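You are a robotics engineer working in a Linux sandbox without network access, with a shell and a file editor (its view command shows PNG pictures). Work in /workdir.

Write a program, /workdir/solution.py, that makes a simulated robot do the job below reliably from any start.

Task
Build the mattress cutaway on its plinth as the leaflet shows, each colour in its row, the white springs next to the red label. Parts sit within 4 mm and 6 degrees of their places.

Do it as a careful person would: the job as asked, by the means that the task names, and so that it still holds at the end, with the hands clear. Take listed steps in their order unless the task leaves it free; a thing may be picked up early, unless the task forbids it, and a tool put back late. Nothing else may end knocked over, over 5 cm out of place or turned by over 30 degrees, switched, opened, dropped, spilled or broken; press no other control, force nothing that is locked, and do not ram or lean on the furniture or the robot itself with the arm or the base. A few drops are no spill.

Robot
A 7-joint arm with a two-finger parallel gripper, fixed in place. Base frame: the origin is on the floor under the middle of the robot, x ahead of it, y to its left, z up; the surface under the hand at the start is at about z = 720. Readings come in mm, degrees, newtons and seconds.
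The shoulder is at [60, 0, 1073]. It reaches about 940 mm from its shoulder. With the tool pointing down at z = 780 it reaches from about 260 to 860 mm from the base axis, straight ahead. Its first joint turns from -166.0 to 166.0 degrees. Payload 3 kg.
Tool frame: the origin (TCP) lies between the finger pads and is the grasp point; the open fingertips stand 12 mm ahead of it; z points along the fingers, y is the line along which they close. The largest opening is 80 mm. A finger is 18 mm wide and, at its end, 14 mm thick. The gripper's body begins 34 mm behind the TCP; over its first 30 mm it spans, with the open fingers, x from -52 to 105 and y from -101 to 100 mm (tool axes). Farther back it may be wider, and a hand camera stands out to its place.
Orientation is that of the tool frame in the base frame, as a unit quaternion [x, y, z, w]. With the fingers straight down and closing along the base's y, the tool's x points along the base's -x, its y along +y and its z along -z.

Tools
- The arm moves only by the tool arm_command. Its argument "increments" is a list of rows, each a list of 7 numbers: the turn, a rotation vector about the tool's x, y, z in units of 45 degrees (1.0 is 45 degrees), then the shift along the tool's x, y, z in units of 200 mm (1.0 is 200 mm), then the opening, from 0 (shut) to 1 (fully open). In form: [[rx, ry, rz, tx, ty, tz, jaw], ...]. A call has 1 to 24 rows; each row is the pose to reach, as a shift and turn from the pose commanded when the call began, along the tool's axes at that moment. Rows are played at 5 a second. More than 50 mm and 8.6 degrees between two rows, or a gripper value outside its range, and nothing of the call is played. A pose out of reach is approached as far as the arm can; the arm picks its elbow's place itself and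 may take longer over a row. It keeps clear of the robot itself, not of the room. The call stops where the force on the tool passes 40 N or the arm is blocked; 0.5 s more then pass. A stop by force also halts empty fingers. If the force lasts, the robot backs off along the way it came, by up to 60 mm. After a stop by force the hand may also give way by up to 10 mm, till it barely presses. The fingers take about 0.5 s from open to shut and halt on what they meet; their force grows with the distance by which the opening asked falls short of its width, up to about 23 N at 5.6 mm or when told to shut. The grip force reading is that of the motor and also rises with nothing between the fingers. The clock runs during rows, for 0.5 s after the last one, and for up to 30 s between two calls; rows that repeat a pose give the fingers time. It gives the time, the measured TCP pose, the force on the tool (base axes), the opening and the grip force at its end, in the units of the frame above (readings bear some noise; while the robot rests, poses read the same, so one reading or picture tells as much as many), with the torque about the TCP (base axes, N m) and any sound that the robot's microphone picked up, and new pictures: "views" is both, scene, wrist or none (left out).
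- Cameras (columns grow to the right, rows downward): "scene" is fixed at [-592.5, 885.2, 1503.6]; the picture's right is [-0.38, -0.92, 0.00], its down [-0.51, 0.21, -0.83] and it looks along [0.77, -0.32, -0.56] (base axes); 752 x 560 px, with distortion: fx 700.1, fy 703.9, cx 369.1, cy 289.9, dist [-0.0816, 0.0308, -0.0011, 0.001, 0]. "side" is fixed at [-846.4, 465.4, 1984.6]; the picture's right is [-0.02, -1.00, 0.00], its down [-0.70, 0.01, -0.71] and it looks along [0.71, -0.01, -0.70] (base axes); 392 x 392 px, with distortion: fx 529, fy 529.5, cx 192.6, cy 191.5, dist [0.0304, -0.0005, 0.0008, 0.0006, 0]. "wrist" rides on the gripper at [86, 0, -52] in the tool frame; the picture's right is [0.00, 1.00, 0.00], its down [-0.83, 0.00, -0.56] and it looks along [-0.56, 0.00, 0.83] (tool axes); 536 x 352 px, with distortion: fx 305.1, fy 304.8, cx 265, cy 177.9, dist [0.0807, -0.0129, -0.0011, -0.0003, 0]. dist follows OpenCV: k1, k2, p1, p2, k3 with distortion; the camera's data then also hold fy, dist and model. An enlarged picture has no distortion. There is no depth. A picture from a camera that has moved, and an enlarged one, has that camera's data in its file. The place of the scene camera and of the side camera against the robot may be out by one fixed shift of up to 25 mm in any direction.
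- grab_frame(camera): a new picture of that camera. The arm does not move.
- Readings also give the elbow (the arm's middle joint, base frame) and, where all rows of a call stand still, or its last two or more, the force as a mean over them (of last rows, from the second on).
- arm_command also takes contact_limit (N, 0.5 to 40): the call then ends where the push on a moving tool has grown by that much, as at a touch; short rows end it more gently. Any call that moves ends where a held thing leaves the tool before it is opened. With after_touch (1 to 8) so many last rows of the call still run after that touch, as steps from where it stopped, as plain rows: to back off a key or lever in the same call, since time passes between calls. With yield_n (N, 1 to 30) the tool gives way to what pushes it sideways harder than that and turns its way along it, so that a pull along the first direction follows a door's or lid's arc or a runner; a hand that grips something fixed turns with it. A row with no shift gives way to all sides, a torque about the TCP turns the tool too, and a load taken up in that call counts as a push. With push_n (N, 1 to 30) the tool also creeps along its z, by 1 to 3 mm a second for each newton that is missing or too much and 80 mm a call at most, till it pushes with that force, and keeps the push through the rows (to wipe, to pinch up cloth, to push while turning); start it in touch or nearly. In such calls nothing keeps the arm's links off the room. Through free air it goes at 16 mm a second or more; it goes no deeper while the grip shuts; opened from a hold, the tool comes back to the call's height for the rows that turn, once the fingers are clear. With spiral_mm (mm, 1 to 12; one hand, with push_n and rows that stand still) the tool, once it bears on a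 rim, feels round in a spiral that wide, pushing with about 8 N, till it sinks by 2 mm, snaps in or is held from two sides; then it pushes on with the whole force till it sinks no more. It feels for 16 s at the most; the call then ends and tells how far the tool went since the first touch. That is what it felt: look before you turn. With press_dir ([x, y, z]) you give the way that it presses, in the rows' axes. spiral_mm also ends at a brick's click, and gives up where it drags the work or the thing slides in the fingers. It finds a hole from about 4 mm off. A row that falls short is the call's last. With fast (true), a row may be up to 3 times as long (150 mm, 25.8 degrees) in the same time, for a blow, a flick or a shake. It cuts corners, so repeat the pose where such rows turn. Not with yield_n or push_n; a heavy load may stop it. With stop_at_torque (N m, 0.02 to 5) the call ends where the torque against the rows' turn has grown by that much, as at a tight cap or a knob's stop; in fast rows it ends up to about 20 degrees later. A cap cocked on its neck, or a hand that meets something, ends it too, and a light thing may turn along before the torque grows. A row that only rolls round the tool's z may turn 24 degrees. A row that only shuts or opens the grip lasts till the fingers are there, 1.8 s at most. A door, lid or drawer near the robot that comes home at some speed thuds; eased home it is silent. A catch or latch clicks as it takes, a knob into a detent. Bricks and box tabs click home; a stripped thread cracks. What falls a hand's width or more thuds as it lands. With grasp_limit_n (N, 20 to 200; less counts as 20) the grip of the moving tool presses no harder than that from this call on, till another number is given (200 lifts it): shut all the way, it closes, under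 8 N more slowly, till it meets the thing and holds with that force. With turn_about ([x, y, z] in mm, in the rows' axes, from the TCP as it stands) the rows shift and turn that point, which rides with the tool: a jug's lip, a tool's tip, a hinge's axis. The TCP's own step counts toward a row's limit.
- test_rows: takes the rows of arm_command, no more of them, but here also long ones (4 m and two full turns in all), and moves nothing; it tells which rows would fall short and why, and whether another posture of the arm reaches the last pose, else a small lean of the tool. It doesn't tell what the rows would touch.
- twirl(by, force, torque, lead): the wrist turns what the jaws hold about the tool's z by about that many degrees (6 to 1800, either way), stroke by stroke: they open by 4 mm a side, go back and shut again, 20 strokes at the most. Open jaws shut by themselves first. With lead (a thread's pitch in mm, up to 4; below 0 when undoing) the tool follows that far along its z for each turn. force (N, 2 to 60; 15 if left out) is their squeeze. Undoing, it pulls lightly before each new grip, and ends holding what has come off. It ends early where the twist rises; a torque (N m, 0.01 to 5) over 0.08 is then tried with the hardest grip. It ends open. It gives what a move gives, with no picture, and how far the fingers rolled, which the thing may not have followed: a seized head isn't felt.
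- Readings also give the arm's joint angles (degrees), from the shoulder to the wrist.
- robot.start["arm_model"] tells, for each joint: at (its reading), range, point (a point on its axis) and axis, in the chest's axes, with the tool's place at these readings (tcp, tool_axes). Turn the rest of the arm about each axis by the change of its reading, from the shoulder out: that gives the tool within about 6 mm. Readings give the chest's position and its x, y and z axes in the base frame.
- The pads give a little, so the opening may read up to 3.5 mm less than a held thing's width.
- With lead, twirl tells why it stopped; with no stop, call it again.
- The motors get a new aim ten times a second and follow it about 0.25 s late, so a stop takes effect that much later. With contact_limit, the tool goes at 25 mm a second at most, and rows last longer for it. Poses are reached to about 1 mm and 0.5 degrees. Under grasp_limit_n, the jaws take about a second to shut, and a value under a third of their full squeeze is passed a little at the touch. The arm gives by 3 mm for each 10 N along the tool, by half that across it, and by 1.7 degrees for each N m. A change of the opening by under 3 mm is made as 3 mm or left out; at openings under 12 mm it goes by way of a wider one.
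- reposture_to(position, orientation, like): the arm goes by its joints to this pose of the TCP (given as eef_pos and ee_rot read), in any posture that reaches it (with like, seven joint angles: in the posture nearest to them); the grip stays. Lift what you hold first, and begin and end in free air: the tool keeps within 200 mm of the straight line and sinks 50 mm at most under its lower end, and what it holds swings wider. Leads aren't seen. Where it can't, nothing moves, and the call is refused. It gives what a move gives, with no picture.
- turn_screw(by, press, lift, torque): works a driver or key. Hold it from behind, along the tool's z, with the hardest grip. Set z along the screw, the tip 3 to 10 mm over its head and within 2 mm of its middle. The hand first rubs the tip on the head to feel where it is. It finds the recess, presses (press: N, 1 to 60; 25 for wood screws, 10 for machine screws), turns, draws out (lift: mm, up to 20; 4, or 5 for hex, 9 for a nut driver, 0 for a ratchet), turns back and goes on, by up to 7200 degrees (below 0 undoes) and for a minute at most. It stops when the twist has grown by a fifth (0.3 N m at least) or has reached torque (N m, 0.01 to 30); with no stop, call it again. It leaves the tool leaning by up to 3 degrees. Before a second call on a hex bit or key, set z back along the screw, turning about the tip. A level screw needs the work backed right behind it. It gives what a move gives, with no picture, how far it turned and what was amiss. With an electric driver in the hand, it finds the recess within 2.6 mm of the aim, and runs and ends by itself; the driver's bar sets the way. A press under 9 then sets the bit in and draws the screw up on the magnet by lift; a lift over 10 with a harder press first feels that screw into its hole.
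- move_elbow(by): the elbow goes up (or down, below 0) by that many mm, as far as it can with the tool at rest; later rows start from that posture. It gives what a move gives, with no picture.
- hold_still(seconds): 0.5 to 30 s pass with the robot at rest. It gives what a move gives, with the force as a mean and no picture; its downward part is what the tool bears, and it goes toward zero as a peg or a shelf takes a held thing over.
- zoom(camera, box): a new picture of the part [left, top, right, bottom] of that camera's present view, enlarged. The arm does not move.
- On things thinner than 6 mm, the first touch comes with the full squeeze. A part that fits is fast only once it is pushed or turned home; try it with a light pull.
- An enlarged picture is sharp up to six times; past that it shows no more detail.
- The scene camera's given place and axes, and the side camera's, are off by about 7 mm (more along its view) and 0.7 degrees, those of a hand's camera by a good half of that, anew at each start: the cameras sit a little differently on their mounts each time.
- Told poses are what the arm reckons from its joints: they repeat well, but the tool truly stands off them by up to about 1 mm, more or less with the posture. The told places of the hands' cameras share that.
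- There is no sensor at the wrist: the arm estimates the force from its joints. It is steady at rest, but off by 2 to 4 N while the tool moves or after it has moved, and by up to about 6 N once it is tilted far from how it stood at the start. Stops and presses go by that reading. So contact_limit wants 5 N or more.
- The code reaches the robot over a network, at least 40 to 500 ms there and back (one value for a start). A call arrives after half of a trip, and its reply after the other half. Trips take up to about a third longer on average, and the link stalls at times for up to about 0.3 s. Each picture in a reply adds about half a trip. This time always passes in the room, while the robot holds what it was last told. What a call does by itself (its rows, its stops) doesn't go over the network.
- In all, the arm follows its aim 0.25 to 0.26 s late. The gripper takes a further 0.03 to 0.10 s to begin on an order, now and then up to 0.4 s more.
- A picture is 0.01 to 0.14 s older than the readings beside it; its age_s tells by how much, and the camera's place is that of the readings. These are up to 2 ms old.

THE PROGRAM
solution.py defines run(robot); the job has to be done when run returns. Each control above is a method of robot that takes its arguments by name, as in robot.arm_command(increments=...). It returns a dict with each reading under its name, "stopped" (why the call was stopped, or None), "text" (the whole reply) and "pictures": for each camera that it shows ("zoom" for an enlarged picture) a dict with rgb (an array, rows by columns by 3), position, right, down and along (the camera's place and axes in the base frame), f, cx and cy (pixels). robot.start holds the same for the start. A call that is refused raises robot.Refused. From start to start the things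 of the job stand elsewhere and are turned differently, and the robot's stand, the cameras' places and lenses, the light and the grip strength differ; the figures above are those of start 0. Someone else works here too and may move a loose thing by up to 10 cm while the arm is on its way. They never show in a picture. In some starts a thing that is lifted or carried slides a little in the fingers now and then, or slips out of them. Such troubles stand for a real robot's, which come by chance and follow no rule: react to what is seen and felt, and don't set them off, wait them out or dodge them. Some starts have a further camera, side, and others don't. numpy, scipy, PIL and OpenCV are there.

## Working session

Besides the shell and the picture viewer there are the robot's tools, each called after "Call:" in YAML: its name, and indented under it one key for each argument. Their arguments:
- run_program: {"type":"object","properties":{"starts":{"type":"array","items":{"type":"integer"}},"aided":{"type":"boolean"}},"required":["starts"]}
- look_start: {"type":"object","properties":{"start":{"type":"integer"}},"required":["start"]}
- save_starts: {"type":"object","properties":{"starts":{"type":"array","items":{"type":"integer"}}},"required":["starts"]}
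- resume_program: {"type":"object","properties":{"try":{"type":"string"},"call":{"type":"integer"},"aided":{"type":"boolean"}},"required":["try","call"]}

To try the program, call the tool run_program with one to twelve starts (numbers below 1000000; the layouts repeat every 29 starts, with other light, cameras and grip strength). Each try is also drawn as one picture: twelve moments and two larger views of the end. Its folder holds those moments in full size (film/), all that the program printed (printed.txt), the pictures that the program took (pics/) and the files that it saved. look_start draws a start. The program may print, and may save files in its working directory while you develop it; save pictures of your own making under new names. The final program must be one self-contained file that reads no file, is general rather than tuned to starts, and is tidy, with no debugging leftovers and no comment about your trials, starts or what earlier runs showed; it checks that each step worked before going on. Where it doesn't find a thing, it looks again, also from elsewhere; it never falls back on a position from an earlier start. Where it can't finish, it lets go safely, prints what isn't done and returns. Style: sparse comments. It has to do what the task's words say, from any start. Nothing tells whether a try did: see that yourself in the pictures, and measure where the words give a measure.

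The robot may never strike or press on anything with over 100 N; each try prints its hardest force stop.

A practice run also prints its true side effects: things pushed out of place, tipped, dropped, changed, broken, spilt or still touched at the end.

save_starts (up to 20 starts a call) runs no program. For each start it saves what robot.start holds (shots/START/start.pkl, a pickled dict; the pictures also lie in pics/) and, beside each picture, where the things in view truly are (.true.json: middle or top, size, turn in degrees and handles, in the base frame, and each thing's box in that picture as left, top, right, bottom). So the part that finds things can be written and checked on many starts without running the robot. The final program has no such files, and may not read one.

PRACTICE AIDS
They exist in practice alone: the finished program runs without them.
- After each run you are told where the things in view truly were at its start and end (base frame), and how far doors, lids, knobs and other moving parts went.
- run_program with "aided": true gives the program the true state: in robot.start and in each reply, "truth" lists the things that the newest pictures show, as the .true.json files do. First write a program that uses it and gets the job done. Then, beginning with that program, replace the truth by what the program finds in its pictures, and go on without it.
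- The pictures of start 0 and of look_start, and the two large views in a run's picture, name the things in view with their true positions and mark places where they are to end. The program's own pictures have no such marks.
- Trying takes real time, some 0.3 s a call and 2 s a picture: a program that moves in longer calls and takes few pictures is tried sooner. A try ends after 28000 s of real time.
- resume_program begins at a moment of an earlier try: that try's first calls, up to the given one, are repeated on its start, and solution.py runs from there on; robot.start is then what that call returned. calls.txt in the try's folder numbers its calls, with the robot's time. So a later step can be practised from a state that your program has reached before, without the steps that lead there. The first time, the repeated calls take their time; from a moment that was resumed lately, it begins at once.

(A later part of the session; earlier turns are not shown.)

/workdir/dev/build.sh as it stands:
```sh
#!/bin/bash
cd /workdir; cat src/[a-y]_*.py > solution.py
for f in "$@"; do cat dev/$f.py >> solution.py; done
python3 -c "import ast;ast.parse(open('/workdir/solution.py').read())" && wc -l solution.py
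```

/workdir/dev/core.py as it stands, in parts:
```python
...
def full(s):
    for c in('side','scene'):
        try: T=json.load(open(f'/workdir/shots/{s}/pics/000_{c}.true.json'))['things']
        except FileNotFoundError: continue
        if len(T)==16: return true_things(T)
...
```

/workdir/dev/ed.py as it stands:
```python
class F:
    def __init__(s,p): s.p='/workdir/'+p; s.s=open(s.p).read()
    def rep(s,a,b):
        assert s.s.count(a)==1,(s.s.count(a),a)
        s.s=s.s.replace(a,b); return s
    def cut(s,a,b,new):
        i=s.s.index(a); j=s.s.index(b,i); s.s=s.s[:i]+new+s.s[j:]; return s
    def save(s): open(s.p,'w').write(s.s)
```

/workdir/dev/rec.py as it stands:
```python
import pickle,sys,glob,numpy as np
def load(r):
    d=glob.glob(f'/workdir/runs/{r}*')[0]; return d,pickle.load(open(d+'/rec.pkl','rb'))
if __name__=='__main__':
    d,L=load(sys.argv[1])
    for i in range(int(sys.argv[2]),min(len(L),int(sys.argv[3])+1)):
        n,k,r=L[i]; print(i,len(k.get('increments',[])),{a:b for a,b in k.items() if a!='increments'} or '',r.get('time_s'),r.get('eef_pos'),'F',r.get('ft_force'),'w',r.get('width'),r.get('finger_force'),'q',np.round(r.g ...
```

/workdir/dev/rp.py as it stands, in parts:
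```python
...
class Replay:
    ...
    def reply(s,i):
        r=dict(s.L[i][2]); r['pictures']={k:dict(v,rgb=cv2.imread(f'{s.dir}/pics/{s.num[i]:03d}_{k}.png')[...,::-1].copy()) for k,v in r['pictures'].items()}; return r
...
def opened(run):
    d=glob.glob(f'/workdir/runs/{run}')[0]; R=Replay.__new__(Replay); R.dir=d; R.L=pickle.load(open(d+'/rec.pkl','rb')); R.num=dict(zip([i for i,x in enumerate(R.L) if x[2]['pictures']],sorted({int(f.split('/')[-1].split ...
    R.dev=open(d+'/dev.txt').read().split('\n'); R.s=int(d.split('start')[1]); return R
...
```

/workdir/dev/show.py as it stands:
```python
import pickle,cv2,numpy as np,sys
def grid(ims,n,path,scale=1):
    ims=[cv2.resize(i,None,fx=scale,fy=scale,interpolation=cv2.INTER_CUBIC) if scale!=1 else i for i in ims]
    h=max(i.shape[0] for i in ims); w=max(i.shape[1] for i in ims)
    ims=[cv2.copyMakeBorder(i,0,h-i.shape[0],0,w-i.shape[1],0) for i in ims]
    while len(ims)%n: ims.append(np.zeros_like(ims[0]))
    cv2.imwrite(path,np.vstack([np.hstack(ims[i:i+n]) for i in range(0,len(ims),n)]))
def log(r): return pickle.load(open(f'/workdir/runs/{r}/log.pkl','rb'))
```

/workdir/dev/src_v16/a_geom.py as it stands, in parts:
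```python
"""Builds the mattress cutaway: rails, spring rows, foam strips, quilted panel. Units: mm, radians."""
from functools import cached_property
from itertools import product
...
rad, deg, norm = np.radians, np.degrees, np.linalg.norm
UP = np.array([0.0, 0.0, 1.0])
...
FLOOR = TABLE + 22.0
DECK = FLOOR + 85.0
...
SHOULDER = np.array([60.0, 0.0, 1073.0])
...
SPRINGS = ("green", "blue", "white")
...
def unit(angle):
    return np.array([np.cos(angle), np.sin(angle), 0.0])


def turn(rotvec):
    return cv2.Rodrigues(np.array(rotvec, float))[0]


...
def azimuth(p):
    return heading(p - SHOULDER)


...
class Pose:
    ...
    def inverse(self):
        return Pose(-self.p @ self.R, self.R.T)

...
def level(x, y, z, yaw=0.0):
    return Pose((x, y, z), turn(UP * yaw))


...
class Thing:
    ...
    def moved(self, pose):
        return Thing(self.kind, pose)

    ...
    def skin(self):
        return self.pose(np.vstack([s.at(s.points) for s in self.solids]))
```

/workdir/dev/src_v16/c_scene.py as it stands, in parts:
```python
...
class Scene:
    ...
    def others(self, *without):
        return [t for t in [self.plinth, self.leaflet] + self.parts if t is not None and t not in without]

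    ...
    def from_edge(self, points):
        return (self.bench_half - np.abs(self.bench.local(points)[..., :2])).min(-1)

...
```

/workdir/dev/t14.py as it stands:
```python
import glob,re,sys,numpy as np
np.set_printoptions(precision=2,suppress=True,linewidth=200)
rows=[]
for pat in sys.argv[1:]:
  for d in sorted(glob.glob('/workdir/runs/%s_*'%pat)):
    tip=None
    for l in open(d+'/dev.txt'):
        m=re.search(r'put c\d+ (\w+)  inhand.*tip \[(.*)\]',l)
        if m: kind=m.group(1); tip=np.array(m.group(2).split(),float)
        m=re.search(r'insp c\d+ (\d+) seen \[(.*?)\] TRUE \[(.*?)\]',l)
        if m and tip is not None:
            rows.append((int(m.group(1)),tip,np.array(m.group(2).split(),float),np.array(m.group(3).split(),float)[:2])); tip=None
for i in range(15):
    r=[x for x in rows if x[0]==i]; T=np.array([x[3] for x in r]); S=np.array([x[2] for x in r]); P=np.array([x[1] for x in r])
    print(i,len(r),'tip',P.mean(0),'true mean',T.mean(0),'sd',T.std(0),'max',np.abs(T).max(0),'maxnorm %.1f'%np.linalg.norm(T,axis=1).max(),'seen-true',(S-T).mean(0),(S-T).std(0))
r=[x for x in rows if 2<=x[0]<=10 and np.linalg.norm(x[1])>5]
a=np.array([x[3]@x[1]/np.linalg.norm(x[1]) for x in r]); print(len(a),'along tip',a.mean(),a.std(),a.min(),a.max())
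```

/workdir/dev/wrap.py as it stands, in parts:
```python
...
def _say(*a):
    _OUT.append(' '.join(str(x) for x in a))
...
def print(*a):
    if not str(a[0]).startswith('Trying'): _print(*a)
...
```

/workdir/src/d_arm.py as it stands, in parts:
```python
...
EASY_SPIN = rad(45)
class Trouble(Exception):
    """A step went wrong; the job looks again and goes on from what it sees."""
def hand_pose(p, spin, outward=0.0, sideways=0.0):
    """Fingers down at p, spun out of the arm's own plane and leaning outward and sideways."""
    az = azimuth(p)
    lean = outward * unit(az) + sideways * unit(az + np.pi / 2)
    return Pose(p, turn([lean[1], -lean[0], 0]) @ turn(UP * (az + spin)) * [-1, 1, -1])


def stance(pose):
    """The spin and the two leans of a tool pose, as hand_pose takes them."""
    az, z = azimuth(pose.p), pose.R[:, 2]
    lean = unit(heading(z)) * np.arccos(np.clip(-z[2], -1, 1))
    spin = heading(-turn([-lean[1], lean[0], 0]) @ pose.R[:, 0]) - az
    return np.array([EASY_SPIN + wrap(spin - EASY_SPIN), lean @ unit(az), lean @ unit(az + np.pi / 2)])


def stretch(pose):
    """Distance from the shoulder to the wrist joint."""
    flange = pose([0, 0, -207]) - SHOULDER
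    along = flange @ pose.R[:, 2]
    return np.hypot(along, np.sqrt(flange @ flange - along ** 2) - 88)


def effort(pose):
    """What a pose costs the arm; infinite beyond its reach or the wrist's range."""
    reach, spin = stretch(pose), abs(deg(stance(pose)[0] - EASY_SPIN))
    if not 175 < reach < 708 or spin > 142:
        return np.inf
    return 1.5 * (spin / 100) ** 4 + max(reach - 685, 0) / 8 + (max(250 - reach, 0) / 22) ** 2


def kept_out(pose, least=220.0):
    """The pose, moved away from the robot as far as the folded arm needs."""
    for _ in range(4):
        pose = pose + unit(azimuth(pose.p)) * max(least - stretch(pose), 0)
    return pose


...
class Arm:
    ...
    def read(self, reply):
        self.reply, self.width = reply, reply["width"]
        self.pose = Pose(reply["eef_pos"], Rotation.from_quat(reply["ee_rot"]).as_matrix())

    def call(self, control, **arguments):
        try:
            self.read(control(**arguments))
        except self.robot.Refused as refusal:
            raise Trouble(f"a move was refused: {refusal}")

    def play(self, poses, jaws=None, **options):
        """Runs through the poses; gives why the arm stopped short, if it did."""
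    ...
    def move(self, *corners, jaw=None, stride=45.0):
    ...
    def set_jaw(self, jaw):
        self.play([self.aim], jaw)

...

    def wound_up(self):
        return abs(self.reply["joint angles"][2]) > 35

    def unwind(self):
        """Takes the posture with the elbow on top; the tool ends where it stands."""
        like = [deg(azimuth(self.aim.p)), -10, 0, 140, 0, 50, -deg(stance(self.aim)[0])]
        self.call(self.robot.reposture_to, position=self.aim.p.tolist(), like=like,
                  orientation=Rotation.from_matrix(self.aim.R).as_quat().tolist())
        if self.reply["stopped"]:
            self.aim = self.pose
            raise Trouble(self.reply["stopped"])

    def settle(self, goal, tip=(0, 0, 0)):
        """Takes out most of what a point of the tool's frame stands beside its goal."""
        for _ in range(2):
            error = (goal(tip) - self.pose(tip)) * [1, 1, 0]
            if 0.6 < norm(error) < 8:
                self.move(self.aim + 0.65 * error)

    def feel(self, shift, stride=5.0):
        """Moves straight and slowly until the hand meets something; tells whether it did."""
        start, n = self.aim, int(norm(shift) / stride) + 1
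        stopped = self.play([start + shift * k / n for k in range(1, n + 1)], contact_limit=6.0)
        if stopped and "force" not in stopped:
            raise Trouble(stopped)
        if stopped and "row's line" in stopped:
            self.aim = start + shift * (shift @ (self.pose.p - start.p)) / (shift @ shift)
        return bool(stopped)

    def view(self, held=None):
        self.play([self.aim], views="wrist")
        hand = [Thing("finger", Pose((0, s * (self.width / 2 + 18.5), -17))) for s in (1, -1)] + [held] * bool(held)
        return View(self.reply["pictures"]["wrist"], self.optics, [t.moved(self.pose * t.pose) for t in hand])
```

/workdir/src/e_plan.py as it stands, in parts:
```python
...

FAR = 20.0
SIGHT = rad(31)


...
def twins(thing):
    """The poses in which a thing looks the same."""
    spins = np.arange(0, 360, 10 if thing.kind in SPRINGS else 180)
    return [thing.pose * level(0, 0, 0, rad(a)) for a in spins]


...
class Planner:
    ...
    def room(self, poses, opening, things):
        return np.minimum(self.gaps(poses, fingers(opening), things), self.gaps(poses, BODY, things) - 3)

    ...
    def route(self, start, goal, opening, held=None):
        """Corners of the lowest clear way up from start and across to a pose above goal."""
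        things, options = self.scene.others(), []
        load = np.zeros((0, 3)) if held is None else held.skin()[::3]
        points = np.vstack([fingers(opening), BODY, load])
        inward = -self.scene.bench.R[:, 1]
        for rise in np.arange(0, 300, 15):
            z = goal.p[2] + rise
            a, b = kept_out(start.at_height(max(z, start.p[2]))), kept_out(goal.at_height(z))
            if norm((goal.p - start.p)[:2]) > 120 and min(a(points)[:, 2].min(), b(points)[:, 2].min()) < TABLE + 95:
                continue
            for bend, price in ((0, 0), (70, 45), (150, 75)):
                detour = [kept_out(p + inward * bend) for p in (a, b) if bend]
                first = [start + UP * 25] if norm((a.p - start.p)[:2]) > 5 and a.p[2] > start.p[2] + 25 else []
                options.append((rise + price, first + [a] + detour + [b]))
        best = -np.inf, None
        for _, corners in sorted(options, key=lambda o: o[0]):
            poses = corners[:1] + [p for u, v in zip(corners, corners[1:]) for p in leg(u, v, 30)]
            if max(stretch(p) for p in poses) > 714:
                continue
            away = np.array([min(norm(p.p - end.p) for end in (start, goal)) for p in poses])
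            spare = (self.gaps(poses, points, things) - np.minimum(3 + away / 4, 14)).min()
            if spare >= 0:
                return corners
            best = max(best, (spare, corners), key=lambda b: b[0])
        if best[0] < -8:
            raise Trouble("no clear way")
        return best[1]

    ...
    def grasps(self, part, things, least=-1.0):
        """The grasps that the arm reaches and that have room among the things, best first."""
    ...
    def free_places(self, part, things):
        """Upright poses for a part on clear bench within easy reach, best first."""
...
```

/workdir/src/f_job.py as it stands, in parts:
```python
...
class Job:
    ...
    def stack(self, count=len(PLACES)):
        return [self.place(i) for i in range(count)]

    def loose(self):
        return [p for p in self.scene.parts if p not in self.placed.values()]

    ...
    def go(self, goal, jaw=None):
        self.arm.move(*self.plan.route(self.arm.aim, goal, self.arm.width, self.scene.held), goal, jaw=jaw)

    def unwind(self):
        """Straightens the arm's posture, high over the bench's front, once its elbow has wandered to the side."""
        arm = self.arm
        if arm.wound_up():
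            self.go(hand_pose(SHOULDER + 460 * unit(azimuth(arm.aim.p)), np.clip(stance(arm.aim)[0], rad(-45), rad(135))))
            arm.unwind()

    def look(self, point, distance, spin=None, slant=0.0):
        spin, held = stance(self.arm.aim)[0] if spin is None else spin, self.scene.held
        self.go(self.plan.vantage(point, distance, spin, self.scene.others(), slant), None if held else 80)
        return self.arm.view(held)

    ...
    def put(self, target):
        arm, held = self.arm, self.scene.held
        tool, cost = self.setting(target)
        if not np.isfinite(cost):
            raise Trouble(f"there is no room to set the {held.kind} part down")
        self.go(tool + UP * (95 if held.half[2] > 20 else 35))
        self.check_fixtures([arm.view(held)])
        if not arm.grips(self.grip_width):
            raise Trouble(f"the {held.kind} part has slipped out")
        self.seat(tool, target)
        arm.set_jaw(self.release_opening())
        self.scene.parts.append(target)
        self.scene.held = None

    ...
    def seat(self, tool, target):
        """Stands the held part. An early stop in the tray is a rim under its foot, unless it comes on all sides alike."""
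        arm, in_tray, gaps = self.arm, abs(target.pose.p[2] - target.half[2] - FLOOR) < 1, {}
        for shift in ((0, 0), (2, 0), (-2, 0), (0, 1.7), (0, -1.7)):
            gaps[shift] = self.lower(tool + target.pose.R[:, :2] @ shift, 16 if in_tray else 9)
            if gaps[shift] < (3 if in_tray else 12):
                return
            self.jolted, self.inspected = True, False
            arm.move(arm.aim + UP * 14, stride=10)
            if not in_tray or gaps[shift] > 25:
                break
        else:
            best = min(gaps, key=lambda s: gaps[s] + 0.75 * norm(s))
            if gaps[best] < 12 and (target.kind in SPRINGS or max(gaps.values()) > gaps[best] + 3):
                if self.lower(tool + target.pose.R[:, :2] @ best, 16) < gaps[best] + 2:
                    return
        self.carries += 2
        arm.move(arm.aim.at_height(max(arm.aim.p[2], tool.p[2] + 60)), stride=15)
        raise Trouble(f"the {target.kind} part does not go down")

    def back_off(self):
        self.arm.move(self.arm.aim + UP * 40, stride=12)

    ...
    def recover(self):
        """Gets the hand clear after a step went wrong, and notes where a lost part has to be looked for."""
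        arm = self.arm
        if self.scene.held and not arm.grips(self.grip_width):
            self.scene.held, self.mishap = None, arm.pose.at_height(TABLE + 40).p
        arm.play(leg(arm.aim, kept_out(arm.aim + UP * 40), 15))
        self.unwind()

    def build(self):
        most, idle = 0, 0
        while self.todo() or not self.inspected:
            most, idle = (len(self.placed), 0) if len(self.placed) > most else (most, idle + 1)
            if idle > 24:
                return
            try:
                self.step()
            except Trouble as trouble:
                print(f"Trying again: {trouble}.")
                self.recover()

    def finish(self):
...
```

```bash
cd /workdir/dev && tail -8 ../runs/019_start145/dev.txt | cut -c1-150; python3 t14.py 019; python3 - <<'EOF'
from core import *
for s in range(29):
    T=full(s) or full(s+29) or full(s+58)
    if T is None: print(s,'none'); continue
    r=[(round(norm((t.pose.p-SHOULDER)[:2])),t.kind) for t in T]; print(s,sorted(r)[:2],sorted(r)[-2:],end=' | ' if s%2==0 else '\n')
EOF
```

```text
pick c281 t746 panel err [0.3 0.  0. ] y0.2 t0 w 33.9 35.9 st [23. 28. 12.] str 683 el 1098
  put c285 panel  inhand [-0. -0. -0.] t0 gap [-0.1] tip [-0. -0.]
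    plinth c296 fit-old [-0.5  0.2] y0.03 share 0.98 n 376  true-model [ 0.5 -0.1  8. ] y-0.1 t0
    insp c296 14 seen - TRUE [3.7 0.5 0. ] y-0.0 t0 UNPLACED [14]
pick c304 t805 panel err [0.6 0.  0. ] y-0.1 t0 w 6.1 36.5 st [78.  0. -0.] str 437 el 1360
  put c308 panel  inhand [ 0. -0.  0.] t0 gap [-0.3] tip [0. 0.]
    plinth c318 fit-old [-0.3  0. ] y-0.02 share 0.96 n 369  true-model [ 0.5 -0.1  8. ] y-0.1 t0
    insp c318 14 seen [ 0.8 -0.7] TRUE [-0.5  0.   0. ] y-0.0 t0 
0 12 tip [0. 0.] true mean [-0.   -0.13] sd [0.57 0.97] max [1.4 2.4] maxnorm 2.8 seen-true [ 0.71 -0.13] [0.38 0.9 ]
1 12 tip [0. 0.] true mean [ 0.09 -0.25] sd [0.56 0.84] max [1.2 1.7] maxnorm 1.7 seen-true [-0.67  0.22] [0.48 0.73]
2 12 tip [0. 0.] true mean [-0.14 -0.01] sd [0.96 1.  ] max [1.9 1.7] maxnorm 2.1 seen-true [ 0.66 -0.42] [0.67 0.64]
3 12 tip [0. 0.] true mean [-0.21 -0.  ] sd [0.84 0.79] max [1.7 1.6] maxnorm 2.3 seen-true [-0.37 -0.43] [0.72 0.6 ]
4 12 tip [0. 0.] true mean [-0.23 -0.06] sd [0.93 0.94] max [2.3 1.7] maxnorm 2.3 seen-true [ 0.15 -0.42] [0.68 0.57]
5 12 tip [ 8. -8.] true mean [-0.33 -0.73] sd [1.29 0.93] max [2.6 2.1] maxnorm 2.6 seen-true [ 0.46 -0.12] [0.64 0.54]
6 12 tip [-8. -8.] true mean [ 0.45 -0.43] sd [1.16 1.14] max [3.  2.2] maxnorm 3.7 seen-true [-0.13 -0.01] [0.38 0.63]
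7 12 tip [ 0. -5.] true mean [-0.03 -0.22] sd [0.94 1.26] max [1.9 2.8] maxnorm 3.0 seen-true [-0.1  0.1] [0.53 0.58]
8 12 tip [ 6. -6.] true mean [-0.56  0.2 ] sd [1.52 0.93] max [2.9 1.9] maxnorm 3.0 seen-true [0.58 0.33] [0.72 0.6 ]
9 12 tip [-6. -6.] true mean [0.83 0.61] sd [0.99 0.86] max [2.3 2.5] maxnorm 2.5 seen-true [-0.44  0.27] [0.62 0.58]
10 12 tip [-0.33 -3.  ] true mean [-0.46 -0.73] sd [1.02 0.95] max [2.7 1.9] maxnorm 2.7 seen-true [0.22 0.64] [0.78 0.83]
11 11 tip [0. 0.] true mean [-0.01 -0.39] sd [0.98 1.08] max [1.8 1.9] maxnorm 2.6 seen-true [ 0.09 -0.05] [0.73 0.88]
12 11 tip [  0. -16.] true mean [ 0.07 -0.82] sd [0.93 0.84] max [1.6 2.2] maxnorm 2.3 seen-true [0.15 0.42] [0.56 0.68]
13 11 tip [  0.   -18.36] true mean [-0.25 -0.55] sd [0.55 1.01] max [1.1 1.9] maxnorm 1.9 seen-true [0.1  1.27] [0.58 0.96]
14 11 tip [0. 0.] true mean [-0.01 -0.56] sd [0.72 0.9 ] max [1.4 2.3] maxnorm 2.7 seen-true [0.31 0.26] [0.78 0.92]
53 along tip -0.18143000050946964 1.549074021706663 -3.606244584051392 2.8284271247461903
0 [(474, 'teal'), (499, 'plinth')] [(832, 'panel'), (863, 'blue')] | 1 [(413, 'teal'), (440, 'blue')] [(814, 'blue'), (888, 'rail')]
2 [(368, 'blue'), (411, 'plinth')] [(737, 'rail'), (760, 'panel')] | 3 [(252, 'teal'), (331, 'pink')] [(794, 'green'), (803, 'green')]
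4 [(362, 'teal'), (392, 'blue')] [(735, 'cream'), (784, 'blue')] | 5 [(380, 'blue'), (455, 'green')] [(849, 'panel'), (859, 'rail')]
6 [(402, 'teal'), (459, 'plinth')] [(779, 'green'), (846, 'blue')] | 7 [(408, 'teal'), (429, 'blue')] [(775, 'rail'), (780, 'blue')]
8 [(459, 'blue'), (469, 'teal')] [(762, 'rail'), (841, 'panel')] | 9 [(300, 'teal'), (389, 'pink')] [(784, 'green'), (827, 'blue')]
10 [(408, 'teal'), (477, 'blue')] [(774, 'green'), (781, 'panel')] | 11 [(447, 'teal'), (468, 'blue')] [(828, 'rail'), (835, 'panel')]
12 [(420, 'teal'), (429, 'blue')] [(766, 'rail'), (780, 'green')] | 13 [(398, 'blue'), (437, 'green')] [(753, 'rail'), (759, 'panel')]
14 [(481, 'teal'), (483, 'blue')] [(813, 'rail'), (820, 'blue')] | 15 [(475, 'teal'), (506, 'blue')] [(781, 'panel'), (833, 'rail')]
16 [(468, 'teal'), (495, 'blue')] [(841, 'panel'), (873, 'blue')] | 17 [(376, 'blue'), (485, 'blue')] [(801, 'blue'), (873, 'rail')]
18 [(435, 'teal'), (517, 'pink')] [(838, 'rail'), (859, 'blue')] | 19 [(446, 'teal'), (500, 'blue')] [(770, 'panel'), (780, 'blue')]
20 [(410, 'teal'), (471, 'blue')] [(759, 'panel'), (854, 'rail')] | 21 [(447, 'teal'), (481, 'blue')] [(777, 'panel'), (804, 'green')]
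22 [(465, 'teal'), (483, 'blue')] [(802, 'rail'), (850, 'panel')] | 23 [(404, 'blue'), (456, 'teal')] [(765, 'blue'), (820, 'rail')]
24 [(472, 'blue'), (484, 'teal')] [(855, 'panel'), (882, 'rail')] | 25 [(437, 'blue'), (498, 'teal')] [(771, 'blue'), (890, 'rail')]
26 [(555, 'green'), (556, 'teal')] [(809, 'panel'), (889, 'rail')] | 27 [(391, 'blue'), (438, 'green')] [(808, 'panel'), (844, 'rail')]
28 [(406, 'teal'), (471, 'blue')] [(761, 'panel'), (794, 'rail')] | 
```

```bash
cd /workdir/dev && python3 - <<'EOF'
from ed import F
F('src/a_geom.py').rep("from functools","from contextlib import suppress\nfrom functools").save()
f=F('src/d_arm.py')
f.cut("def effort(pose):","def kept_out",'''def effort(pose):
    """What a pose costs the arm; infinite beyond its reach or the wrist's range."""
    reach, spin = stretch(pose), abs(deg(stance(pose)[0] - EASY_SPIN))
    folded = min(reach, stretch(pose + UP * 25)) if reach < 270 else reach
    if folded < 170 or reach > 708 or spin > 142:
        return np.inf
    return 1.5 * (spin / 100) ** 4 + max(reach - 685, 0) / 8 + (max(245 - folded, 0) / 10) ** 2


''')
f.cut("    def wound_up(self):","    def settle(",'''    def wound_up(self):
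        joints = np.abs(self.reply["joint angles"])
        return joints[2] > 35 or joints[4] > 100

    def reposture(self, goal):
        """Goes by the joints to a pose, arriving with the elbow on top and the wrist unflipped."""
        like = [float(q) for q in (deg(azimuth(goal.p)), -10, 0, 140, 0, 50, -deg(stance(goal)[0]))]
        self.call(self.robot.reposture_to, position=goal.p.tolist(), like=like,
                  orientation=Rotation.from_matrix(goal.R).as_quat().tolist())
        self.aim = self.pose if self.reply["stopped"] else goal

''')
f.cut("    def feel(","    def view(",'''    def feel(self, shift, stride=5.0):
        """Moves straight and slowly until the hand meets something; tells whether it did. An early touch has to repeat."""
        start, length = self.aim, norm(shift)
        way, touches = shift / length, [0.0]
        while len(touches) < 2 or touches[-1] < length - 3 and (len(touches) < 3 or touches[-1] > touches[-2] + 3):
            steps = np.linspace(touches[-1], length, int((length - touches[-1]) / stride) + 2)[1:]
            stopped = self.play([start + way * s for s in steps], contact_limit=7.0)
            if not stopped:
                return False
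            if "force" not in stopped:
                raise Trouble(stopped)
            touches.append(way @ (self.pose.p - start.p))
            if "row's line" in stopped:
                self.aim = start + way * touches[-1]
        return True

''')
f.save()
f=F('src/e_plan.py')
f.rep("""        load = np.zeros((0, 3)) if held is None else held.skin()[::3]
""","""        load = np.zeros((0, 3)) if held is None else np.vstack([held.skin()[::4], held.skin()[2::4] + UP * SLIDE])
""").rep("FAR = 20.0\n","FAR = 20.0\nSLIDE = 15.0\n").save()
f=F('src/f_job.py')
f.cut("        arm = self.arm\n        if arm.wound_up():","    def look(self",'''        arm = self.arm
        if arm.wound_up():
            rest = hand_pose(SHOULDER + 460 * unit(azimuth(arm.aim.p)), np.clip(stance(arm.aim)[0], rad(-45), rad(135)))
            with suppress(Trouble):
                self.go(rest)
            if arm.aim.p[2] > DECK + 45:
                arm.reposture(rest)

''')
f.rep("""        arm, in_tray, gaps = self.arm, abs(target.pose.p[2] - target.half[2] - FLOOR) < 1, {}
""","""        arm, base, gaps = self.arm, target.pose.p[2] - target.half[2], {}
        in_tray = abs(base - FLOOR) < 1
""")
f.rep("""(3 if in_tray else 12):""","""(3 if in_tray else 12 if base > FLOOR else 30):""")
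f.rep("""                self.recover()
""","""                with suppress(Trouble):
                    self.recover()
""")
f.save()
EOF
./build.sh wrap; cat > t15.py <<'EOF'
from core import *
for s in (3,9):
    T=full(s); sc=Scene(); sc.plinth=T[0]; sc.parts=T[1:]; sc.bench=level(600,0,720,-np.pi/2); sc.bench_half=np.array([500,400.]); pl=Planner(sc)
    t=[p for p in T if p.kind=='teal'][0]
    for g in pl.grasps(t,sc.others(t))[:4]: print(s,round(g.cost,1),g.hold.p,deg(stance(g.tool)),round(stretch(g.tool)),round(stretch(g.tool+UP*25)),round(g.room,1))
EOF
python3 t15.py
```

```text
1458 solution.py
3 15.0 [ 9.54  0.   19.75] [ 89.54  -0.32 -40.  ] 247 234 3.8
3 15.2 [-58.     0.    30.69] [108.3   -6.28  18.99] 241 229 6.0
3 15.3 [-5.79  0.    6.89] [ 94.1    2.86 -39.9 ] 241 227 4.0
3 15.9 [24.86  0.   32.61] [ 84.99  -3.49 -39.85] 255 243 3.6
9 4.4 [0. 0. 9.] [109.16   0.     0.  ] 246 235 9.0
9 4.8 [1.56 0.   8.86] [109.16  -3.28   9.45] 257 246 9.0
9 5.1 [-20.   0.   9.] [112.69   0.     0.  ] 252 241 9.0
9 6.3 [3.08 0.   8.46] [109.16  -6.56  18.89] 272 262 9.0
```

```bash
cd /workdir/dev && python3 - <<'EOF'
from ed import F
f=F('src/d_arm.py')
f.cut("        way, touches = shift","    def view(",'''        way, done, last = shift / length, 0.0, -np.inf
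        while True:
            steps = np.linspace(done, length, int((length - done) / stride) + 2)[1:]
            stopped = self.play([start + way * s for s in steps], contact_limit=7.0)
            if not stopped:
                return False
            if "force" not in stopped:
                raise Trouble(stopped)
            done = way @ (self.pose.p - start.p)
            if "row's line" in stopped:
                self.aim = start + way * done
            if done > length - 3 or done < last + 3:
                return True
            last = done

''').save()
EOF
./build.sh wrap; for a in "147 352 353" "148 227 228" "151 69 70" "156 308 309" "169 160 161"; do set -- $a; python3 rec.py 019_start$1 $2 $3 | cut -c1-150; done; python3 - <<'EOF'
from rp import *
R=opened('019_start148'); n,k,r=R.L[227]; P=Pose(r['eef_pos'],Rotation.from_quat(r['ee_rot']).as_matrix())
print([np.round((P*Pose(np.array(row[3:6])*200)).p).tolist() for row in R.L[228][1]['increments']])
EOF
```

```text
1460 solution.py
352 1  864.9 [581.6, 73.9, 740.4] F [-0.8, 0.5, 0.8] w 40.6 2.4 q [-4, 35, 9, 128, -18, 19, -114] 
353 18  866.5 [581.2, 73.8, 847.8] F [0.5, 1.0, -0.5] w 39.8 0.1 q [-9, 19, 17, 132, -11, 30, -119] stopped in row 5: the held thing left the tool; th
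227 1  551.3 [414.7, 606.8, 796.9] F [0.5, -0.4, -0.7] w 45.4 25.1 q [28, 58, 40, 86, -44, 53, -25] 
228 22  555.2 [449.3, 394.3, 930.0] F [0.8, 0.6, 0.5] w 34.7 0.0 q [-10, 20, 56, 127, -25, 42, -24] stopped in row 14: the held thing left the tool; t
69 1  185.5 [161.3, 706.8, 796.7] F [-2.0, -0.4, 0.2] w 45.2 42.4 q [70, 51, 15, 84, -16, 47, -30] 
70 24  188.0 [162.9, 703.8, 929.0] F [-1.9, 0.3, -1.4] w 33.9 0.0 q [68, 38, 17, 86, -12, 58, -33] stopped in row 7: the held thing left the tool; the
308 1  706.6 [186.2, 493.0, 797.1] F [-0.4, -3.1, 1.4] w 44.7 43.8 q [52, 26, 21, 134, -22, 24, -29] 
309 14  708.7 [185.9, 492.4, 908.6] F [-0.1, -1.5, 3.2] w 34.0 0.0 q [44, 9, 31, 135, -8, 37, -39] stopped in row 6: the held thing left the tool; the
160 1  354.4 [215.2, 700.9, 796.9] F [0.3, -0.3, 0.1] w 45.4 29.3 q [68, 51, 12, 83, -12, 47, -41] 
161 24  356.6 [215.2, 700.7, 927.3] F [-0.3, -0.5, -0.7] w 34.0 0.0 q [66, 39, 14, 84, -11, 58, -42] stopped in row 6: the held thing left the tool; t
[[415.0, 607.0, 806.0], [415.0, 607.0, 830.0], [415.0, 607.0, 863.0], [415.0, 607.0, 897.0], [415.0, 607.0, 921.0], [415.0, 607.0, 930.0], [415.0, 603.0, 930.0], [417.0, 589.0, 930.0], [421.0, 568.0, 930.0], [425.0, 540.0, 930.0], [431.0, 506.0, 930.0], [437.0, 468.0, 930.0], [443.0, 428.0, 930.0], [450.0, 388.0, 931.0], [456.0, 350.0, 931.0], [461.0, 316.0, 931.0], [466.0, 288.0, 931.0], [469.0, 266.0, 931.0], [471.0, 253.0, 931.0], [472.0, 249.0, 931.0], [472.0, 249.0, 923.0], [472.0, 249.0, 916.0]]
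```

```bash
cd /workdir/dev && python3 - <<'EOF'
from ed import F
f=F('src/f_job.py')
f.rep("""        self.arm.move(*self.plan.route(self.arm.aim, goal, self.arm.width, self.scene.held), goal, jaw=jaw)
""","""        arm, held = self.arm, self.scene.held
        arm.move(*self.plan.route(arm.aim, goal, arm.width, held), goal, jaw=jaw, stride=32.0 if held else 45.0)
""").save()
EOF
cat > inject_body.py <<'EOF'


# ---- dev fault injection
_put, _FAULT, _STOP = Job.put, [None], [99]
def _drop_at(j, pose, name):
    held = j.scene.held
    tools = [t * held.pose.inverse() for t in twins(held.moved(pose))]
    j.go(min(tools, key=effort)); j.arm.set_jaw(80); j.arm.play([j.arm.aim] * 5); _say('INJECT', name, np.round(pose.p))
    raise Trouble('injected ' + name)
def _inject(j, target):
    f, n, held = _FAULT[0], len(j.placed), j.scene.held
    if f and n == f[1] and target.pose.p[2] > 775:
        _FAULT[0] = None; _STOP[0] = n + f[2]; pl = j.scene.plinth.pose
        if f[0] == 'lying':
            spot = j.plan.free_places(held.moved(j.origin.pose), j.scene.others() + j.stack())[f[3]].pose
            axis = spot.R[:, 0] if held.kind == 'rail' else unit(azimuth(spot.p) + 1.0)
            _drop_at(j, Pose(spot.p + UP * 12, turn(axis * rad(f[4])) @ spot.R), 'lying')
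        if f[0] == 'over':
            _drop_at(j, target.pose + pl.R @ f[3], 'over')
        if f[0] == 'bowl':
            o = min([p for p in j.loose() if p.kind in SPRINGS], key=lambda p: norm(p.pose.p - j.origin.pose.p))
            _drop_at(j, Pose(o.pose.p + np.array(f[3]), j.origin.pose.R), 'bowl')
        if f[0] == 'push':
            _put(j, target); j.placed[n] = target; j.back_off()
            sides = [(s * pl.R[:, a], a) for s in (1, -1) for a in (0, 1)]
            def start(side, a): return hand_pose(pl.p + side * (j.scene.plinth.half[a] + 16) + np.cross(UP, side) * f[4] + UP * 8, 0) 
            opts = []
            for side, a in sides:
                for x in (side, -side):
                    P = Pose(start(side, a).p, np.c_[x, np.cross(x, UP), -UP]) * Pose(R=turn([0, rad(30) * (x @ side), 0]))
                    for Q in (P, Pose(start(side, a).p, np.c_[x, np.cross(x, UP), -UP]) * Pose(R=turn([0, -rad(30) * (x @ side), 0]))):
                        if np.isfinite(effort(Q)): opts.append((j.plan.room([Q], 8, j.scene.others())[0] - effort(Q) / 10 + 3 * (j.scene.from_edge(pl.p - side * 60) > 110), Q, side))
            _, Q, side = max(opts, key=lambda o: o[0])
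            j.go(Q + UP * 110, 8); j.arm.feel(-UP * 110); j.arm.move(j.arm.aim + -side * (f[3] + 6), stride=6); j.arm.move(j.arm.aim + side * 15); j.arm.move(j.arm.aim + UP * 120); _say('INJECT push')
            raise Trouble('injected push')
    _put(j, target)
Job.put = _inject
_todo = Job.todo
Job.todo = lambda j: [i for i in _todo(j) if i < _STOP[0] or j.scene.held or j.mishap is not None]
_run2 = run
def run(robot):
    _FAULT[0] = _FAULTS.get(round(robot.start['eef_pos'][0]), None); _say('FAULT', _FAULT[0]); _run2(robot)
EOF
cat > mkinj.py <<'EOF'
import pickle,sys
def make(d):
    out={}
    for s,f in d.items():
        e=pickle.load(open(f'/workdir/shots/{s%29}/start.pkl','rb'))['eef_pos']; out[round(e[0])]=f
    assert len(out)==len(d)
    open('/workdir/dev/inject.py','w').write(open('/workdir/dev/inject_body.py').read()+'_FAULTS = %r\n'%out); print(list(d))
EOF
python3 - <<'EOF'
import pickle
from rec import load
for s in (145,146,147,148,151,154,156): print(s, load('019_start%d'%s)[1][0][2]['eef_pos'], pickle.load(open(f'/workdir/shots/{s%29}/start.pkl','rb'))['eef_pos'])
EOF
```

```text
145 [472.2, 119.3, 997.8] [498.5, 49.6, 1003.6]
146 [210.0, 415.1, 1064.9] [386.6, 404.9, 1046.9]
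147 [169.8, 454.6, 979.0] [439.5, 90.7, 968.3]
148 [218.7, 433.1, 971.4] [352.7, 378.7, 1035.1]
151 [359.1, 327.6, 1044.4] [237.5, 318.2, 987.0]
154 [481.8, 209.2, 1007.3] [412.8, 255.4, 1062.8]
156 [-1.7, 552.5, 965.0] [157.4, 480.4, 1063.4]
```

```bash
cd /workdir/dev && sed -i "s/_FAULTS.get(round(robot.start\['eef_pos'\]\[0\]), None)/_FAULTS.get(tuple(round(x) for x in robot.start['truth'][0]['centre'][:2]), None)/" inject_body.py && cat > mkinj.py <<'EOF'
from core import *
def make(d):
    out={}
    for s,f in d.items():
        T=full(s%29) or full(s%29+29) or full(s%29+58); out[tuple(int(round(x)) for x in T[0].pose.p[:2])]=f
    assert len(out)==len(d)
    open('/workdir/dev/inject.py','w').write(open('/workdir/dev/inject_body.py').read()+'_FAULTS = %r\n'%out); print(list(d))
EOF
python3 - <<'EOF'
from mkinj import make
make({174:('lying',2,1,0,50),176:('lying',3,1,40,50),178:('over',2,1,(25,-25,75)),179:('over',5,1,(10,30,100)),180:('bowl',2,3,(25,10,110)),181:('push',2,1,40,30),182:('lying',0,1,0,25),184:('over',0,1,(25,0,80))})
EOF
./build.sh wrap inject
```

```text
[174, 176, 178, 179, 180, 181, 182, 184]
1504 solution.py
```

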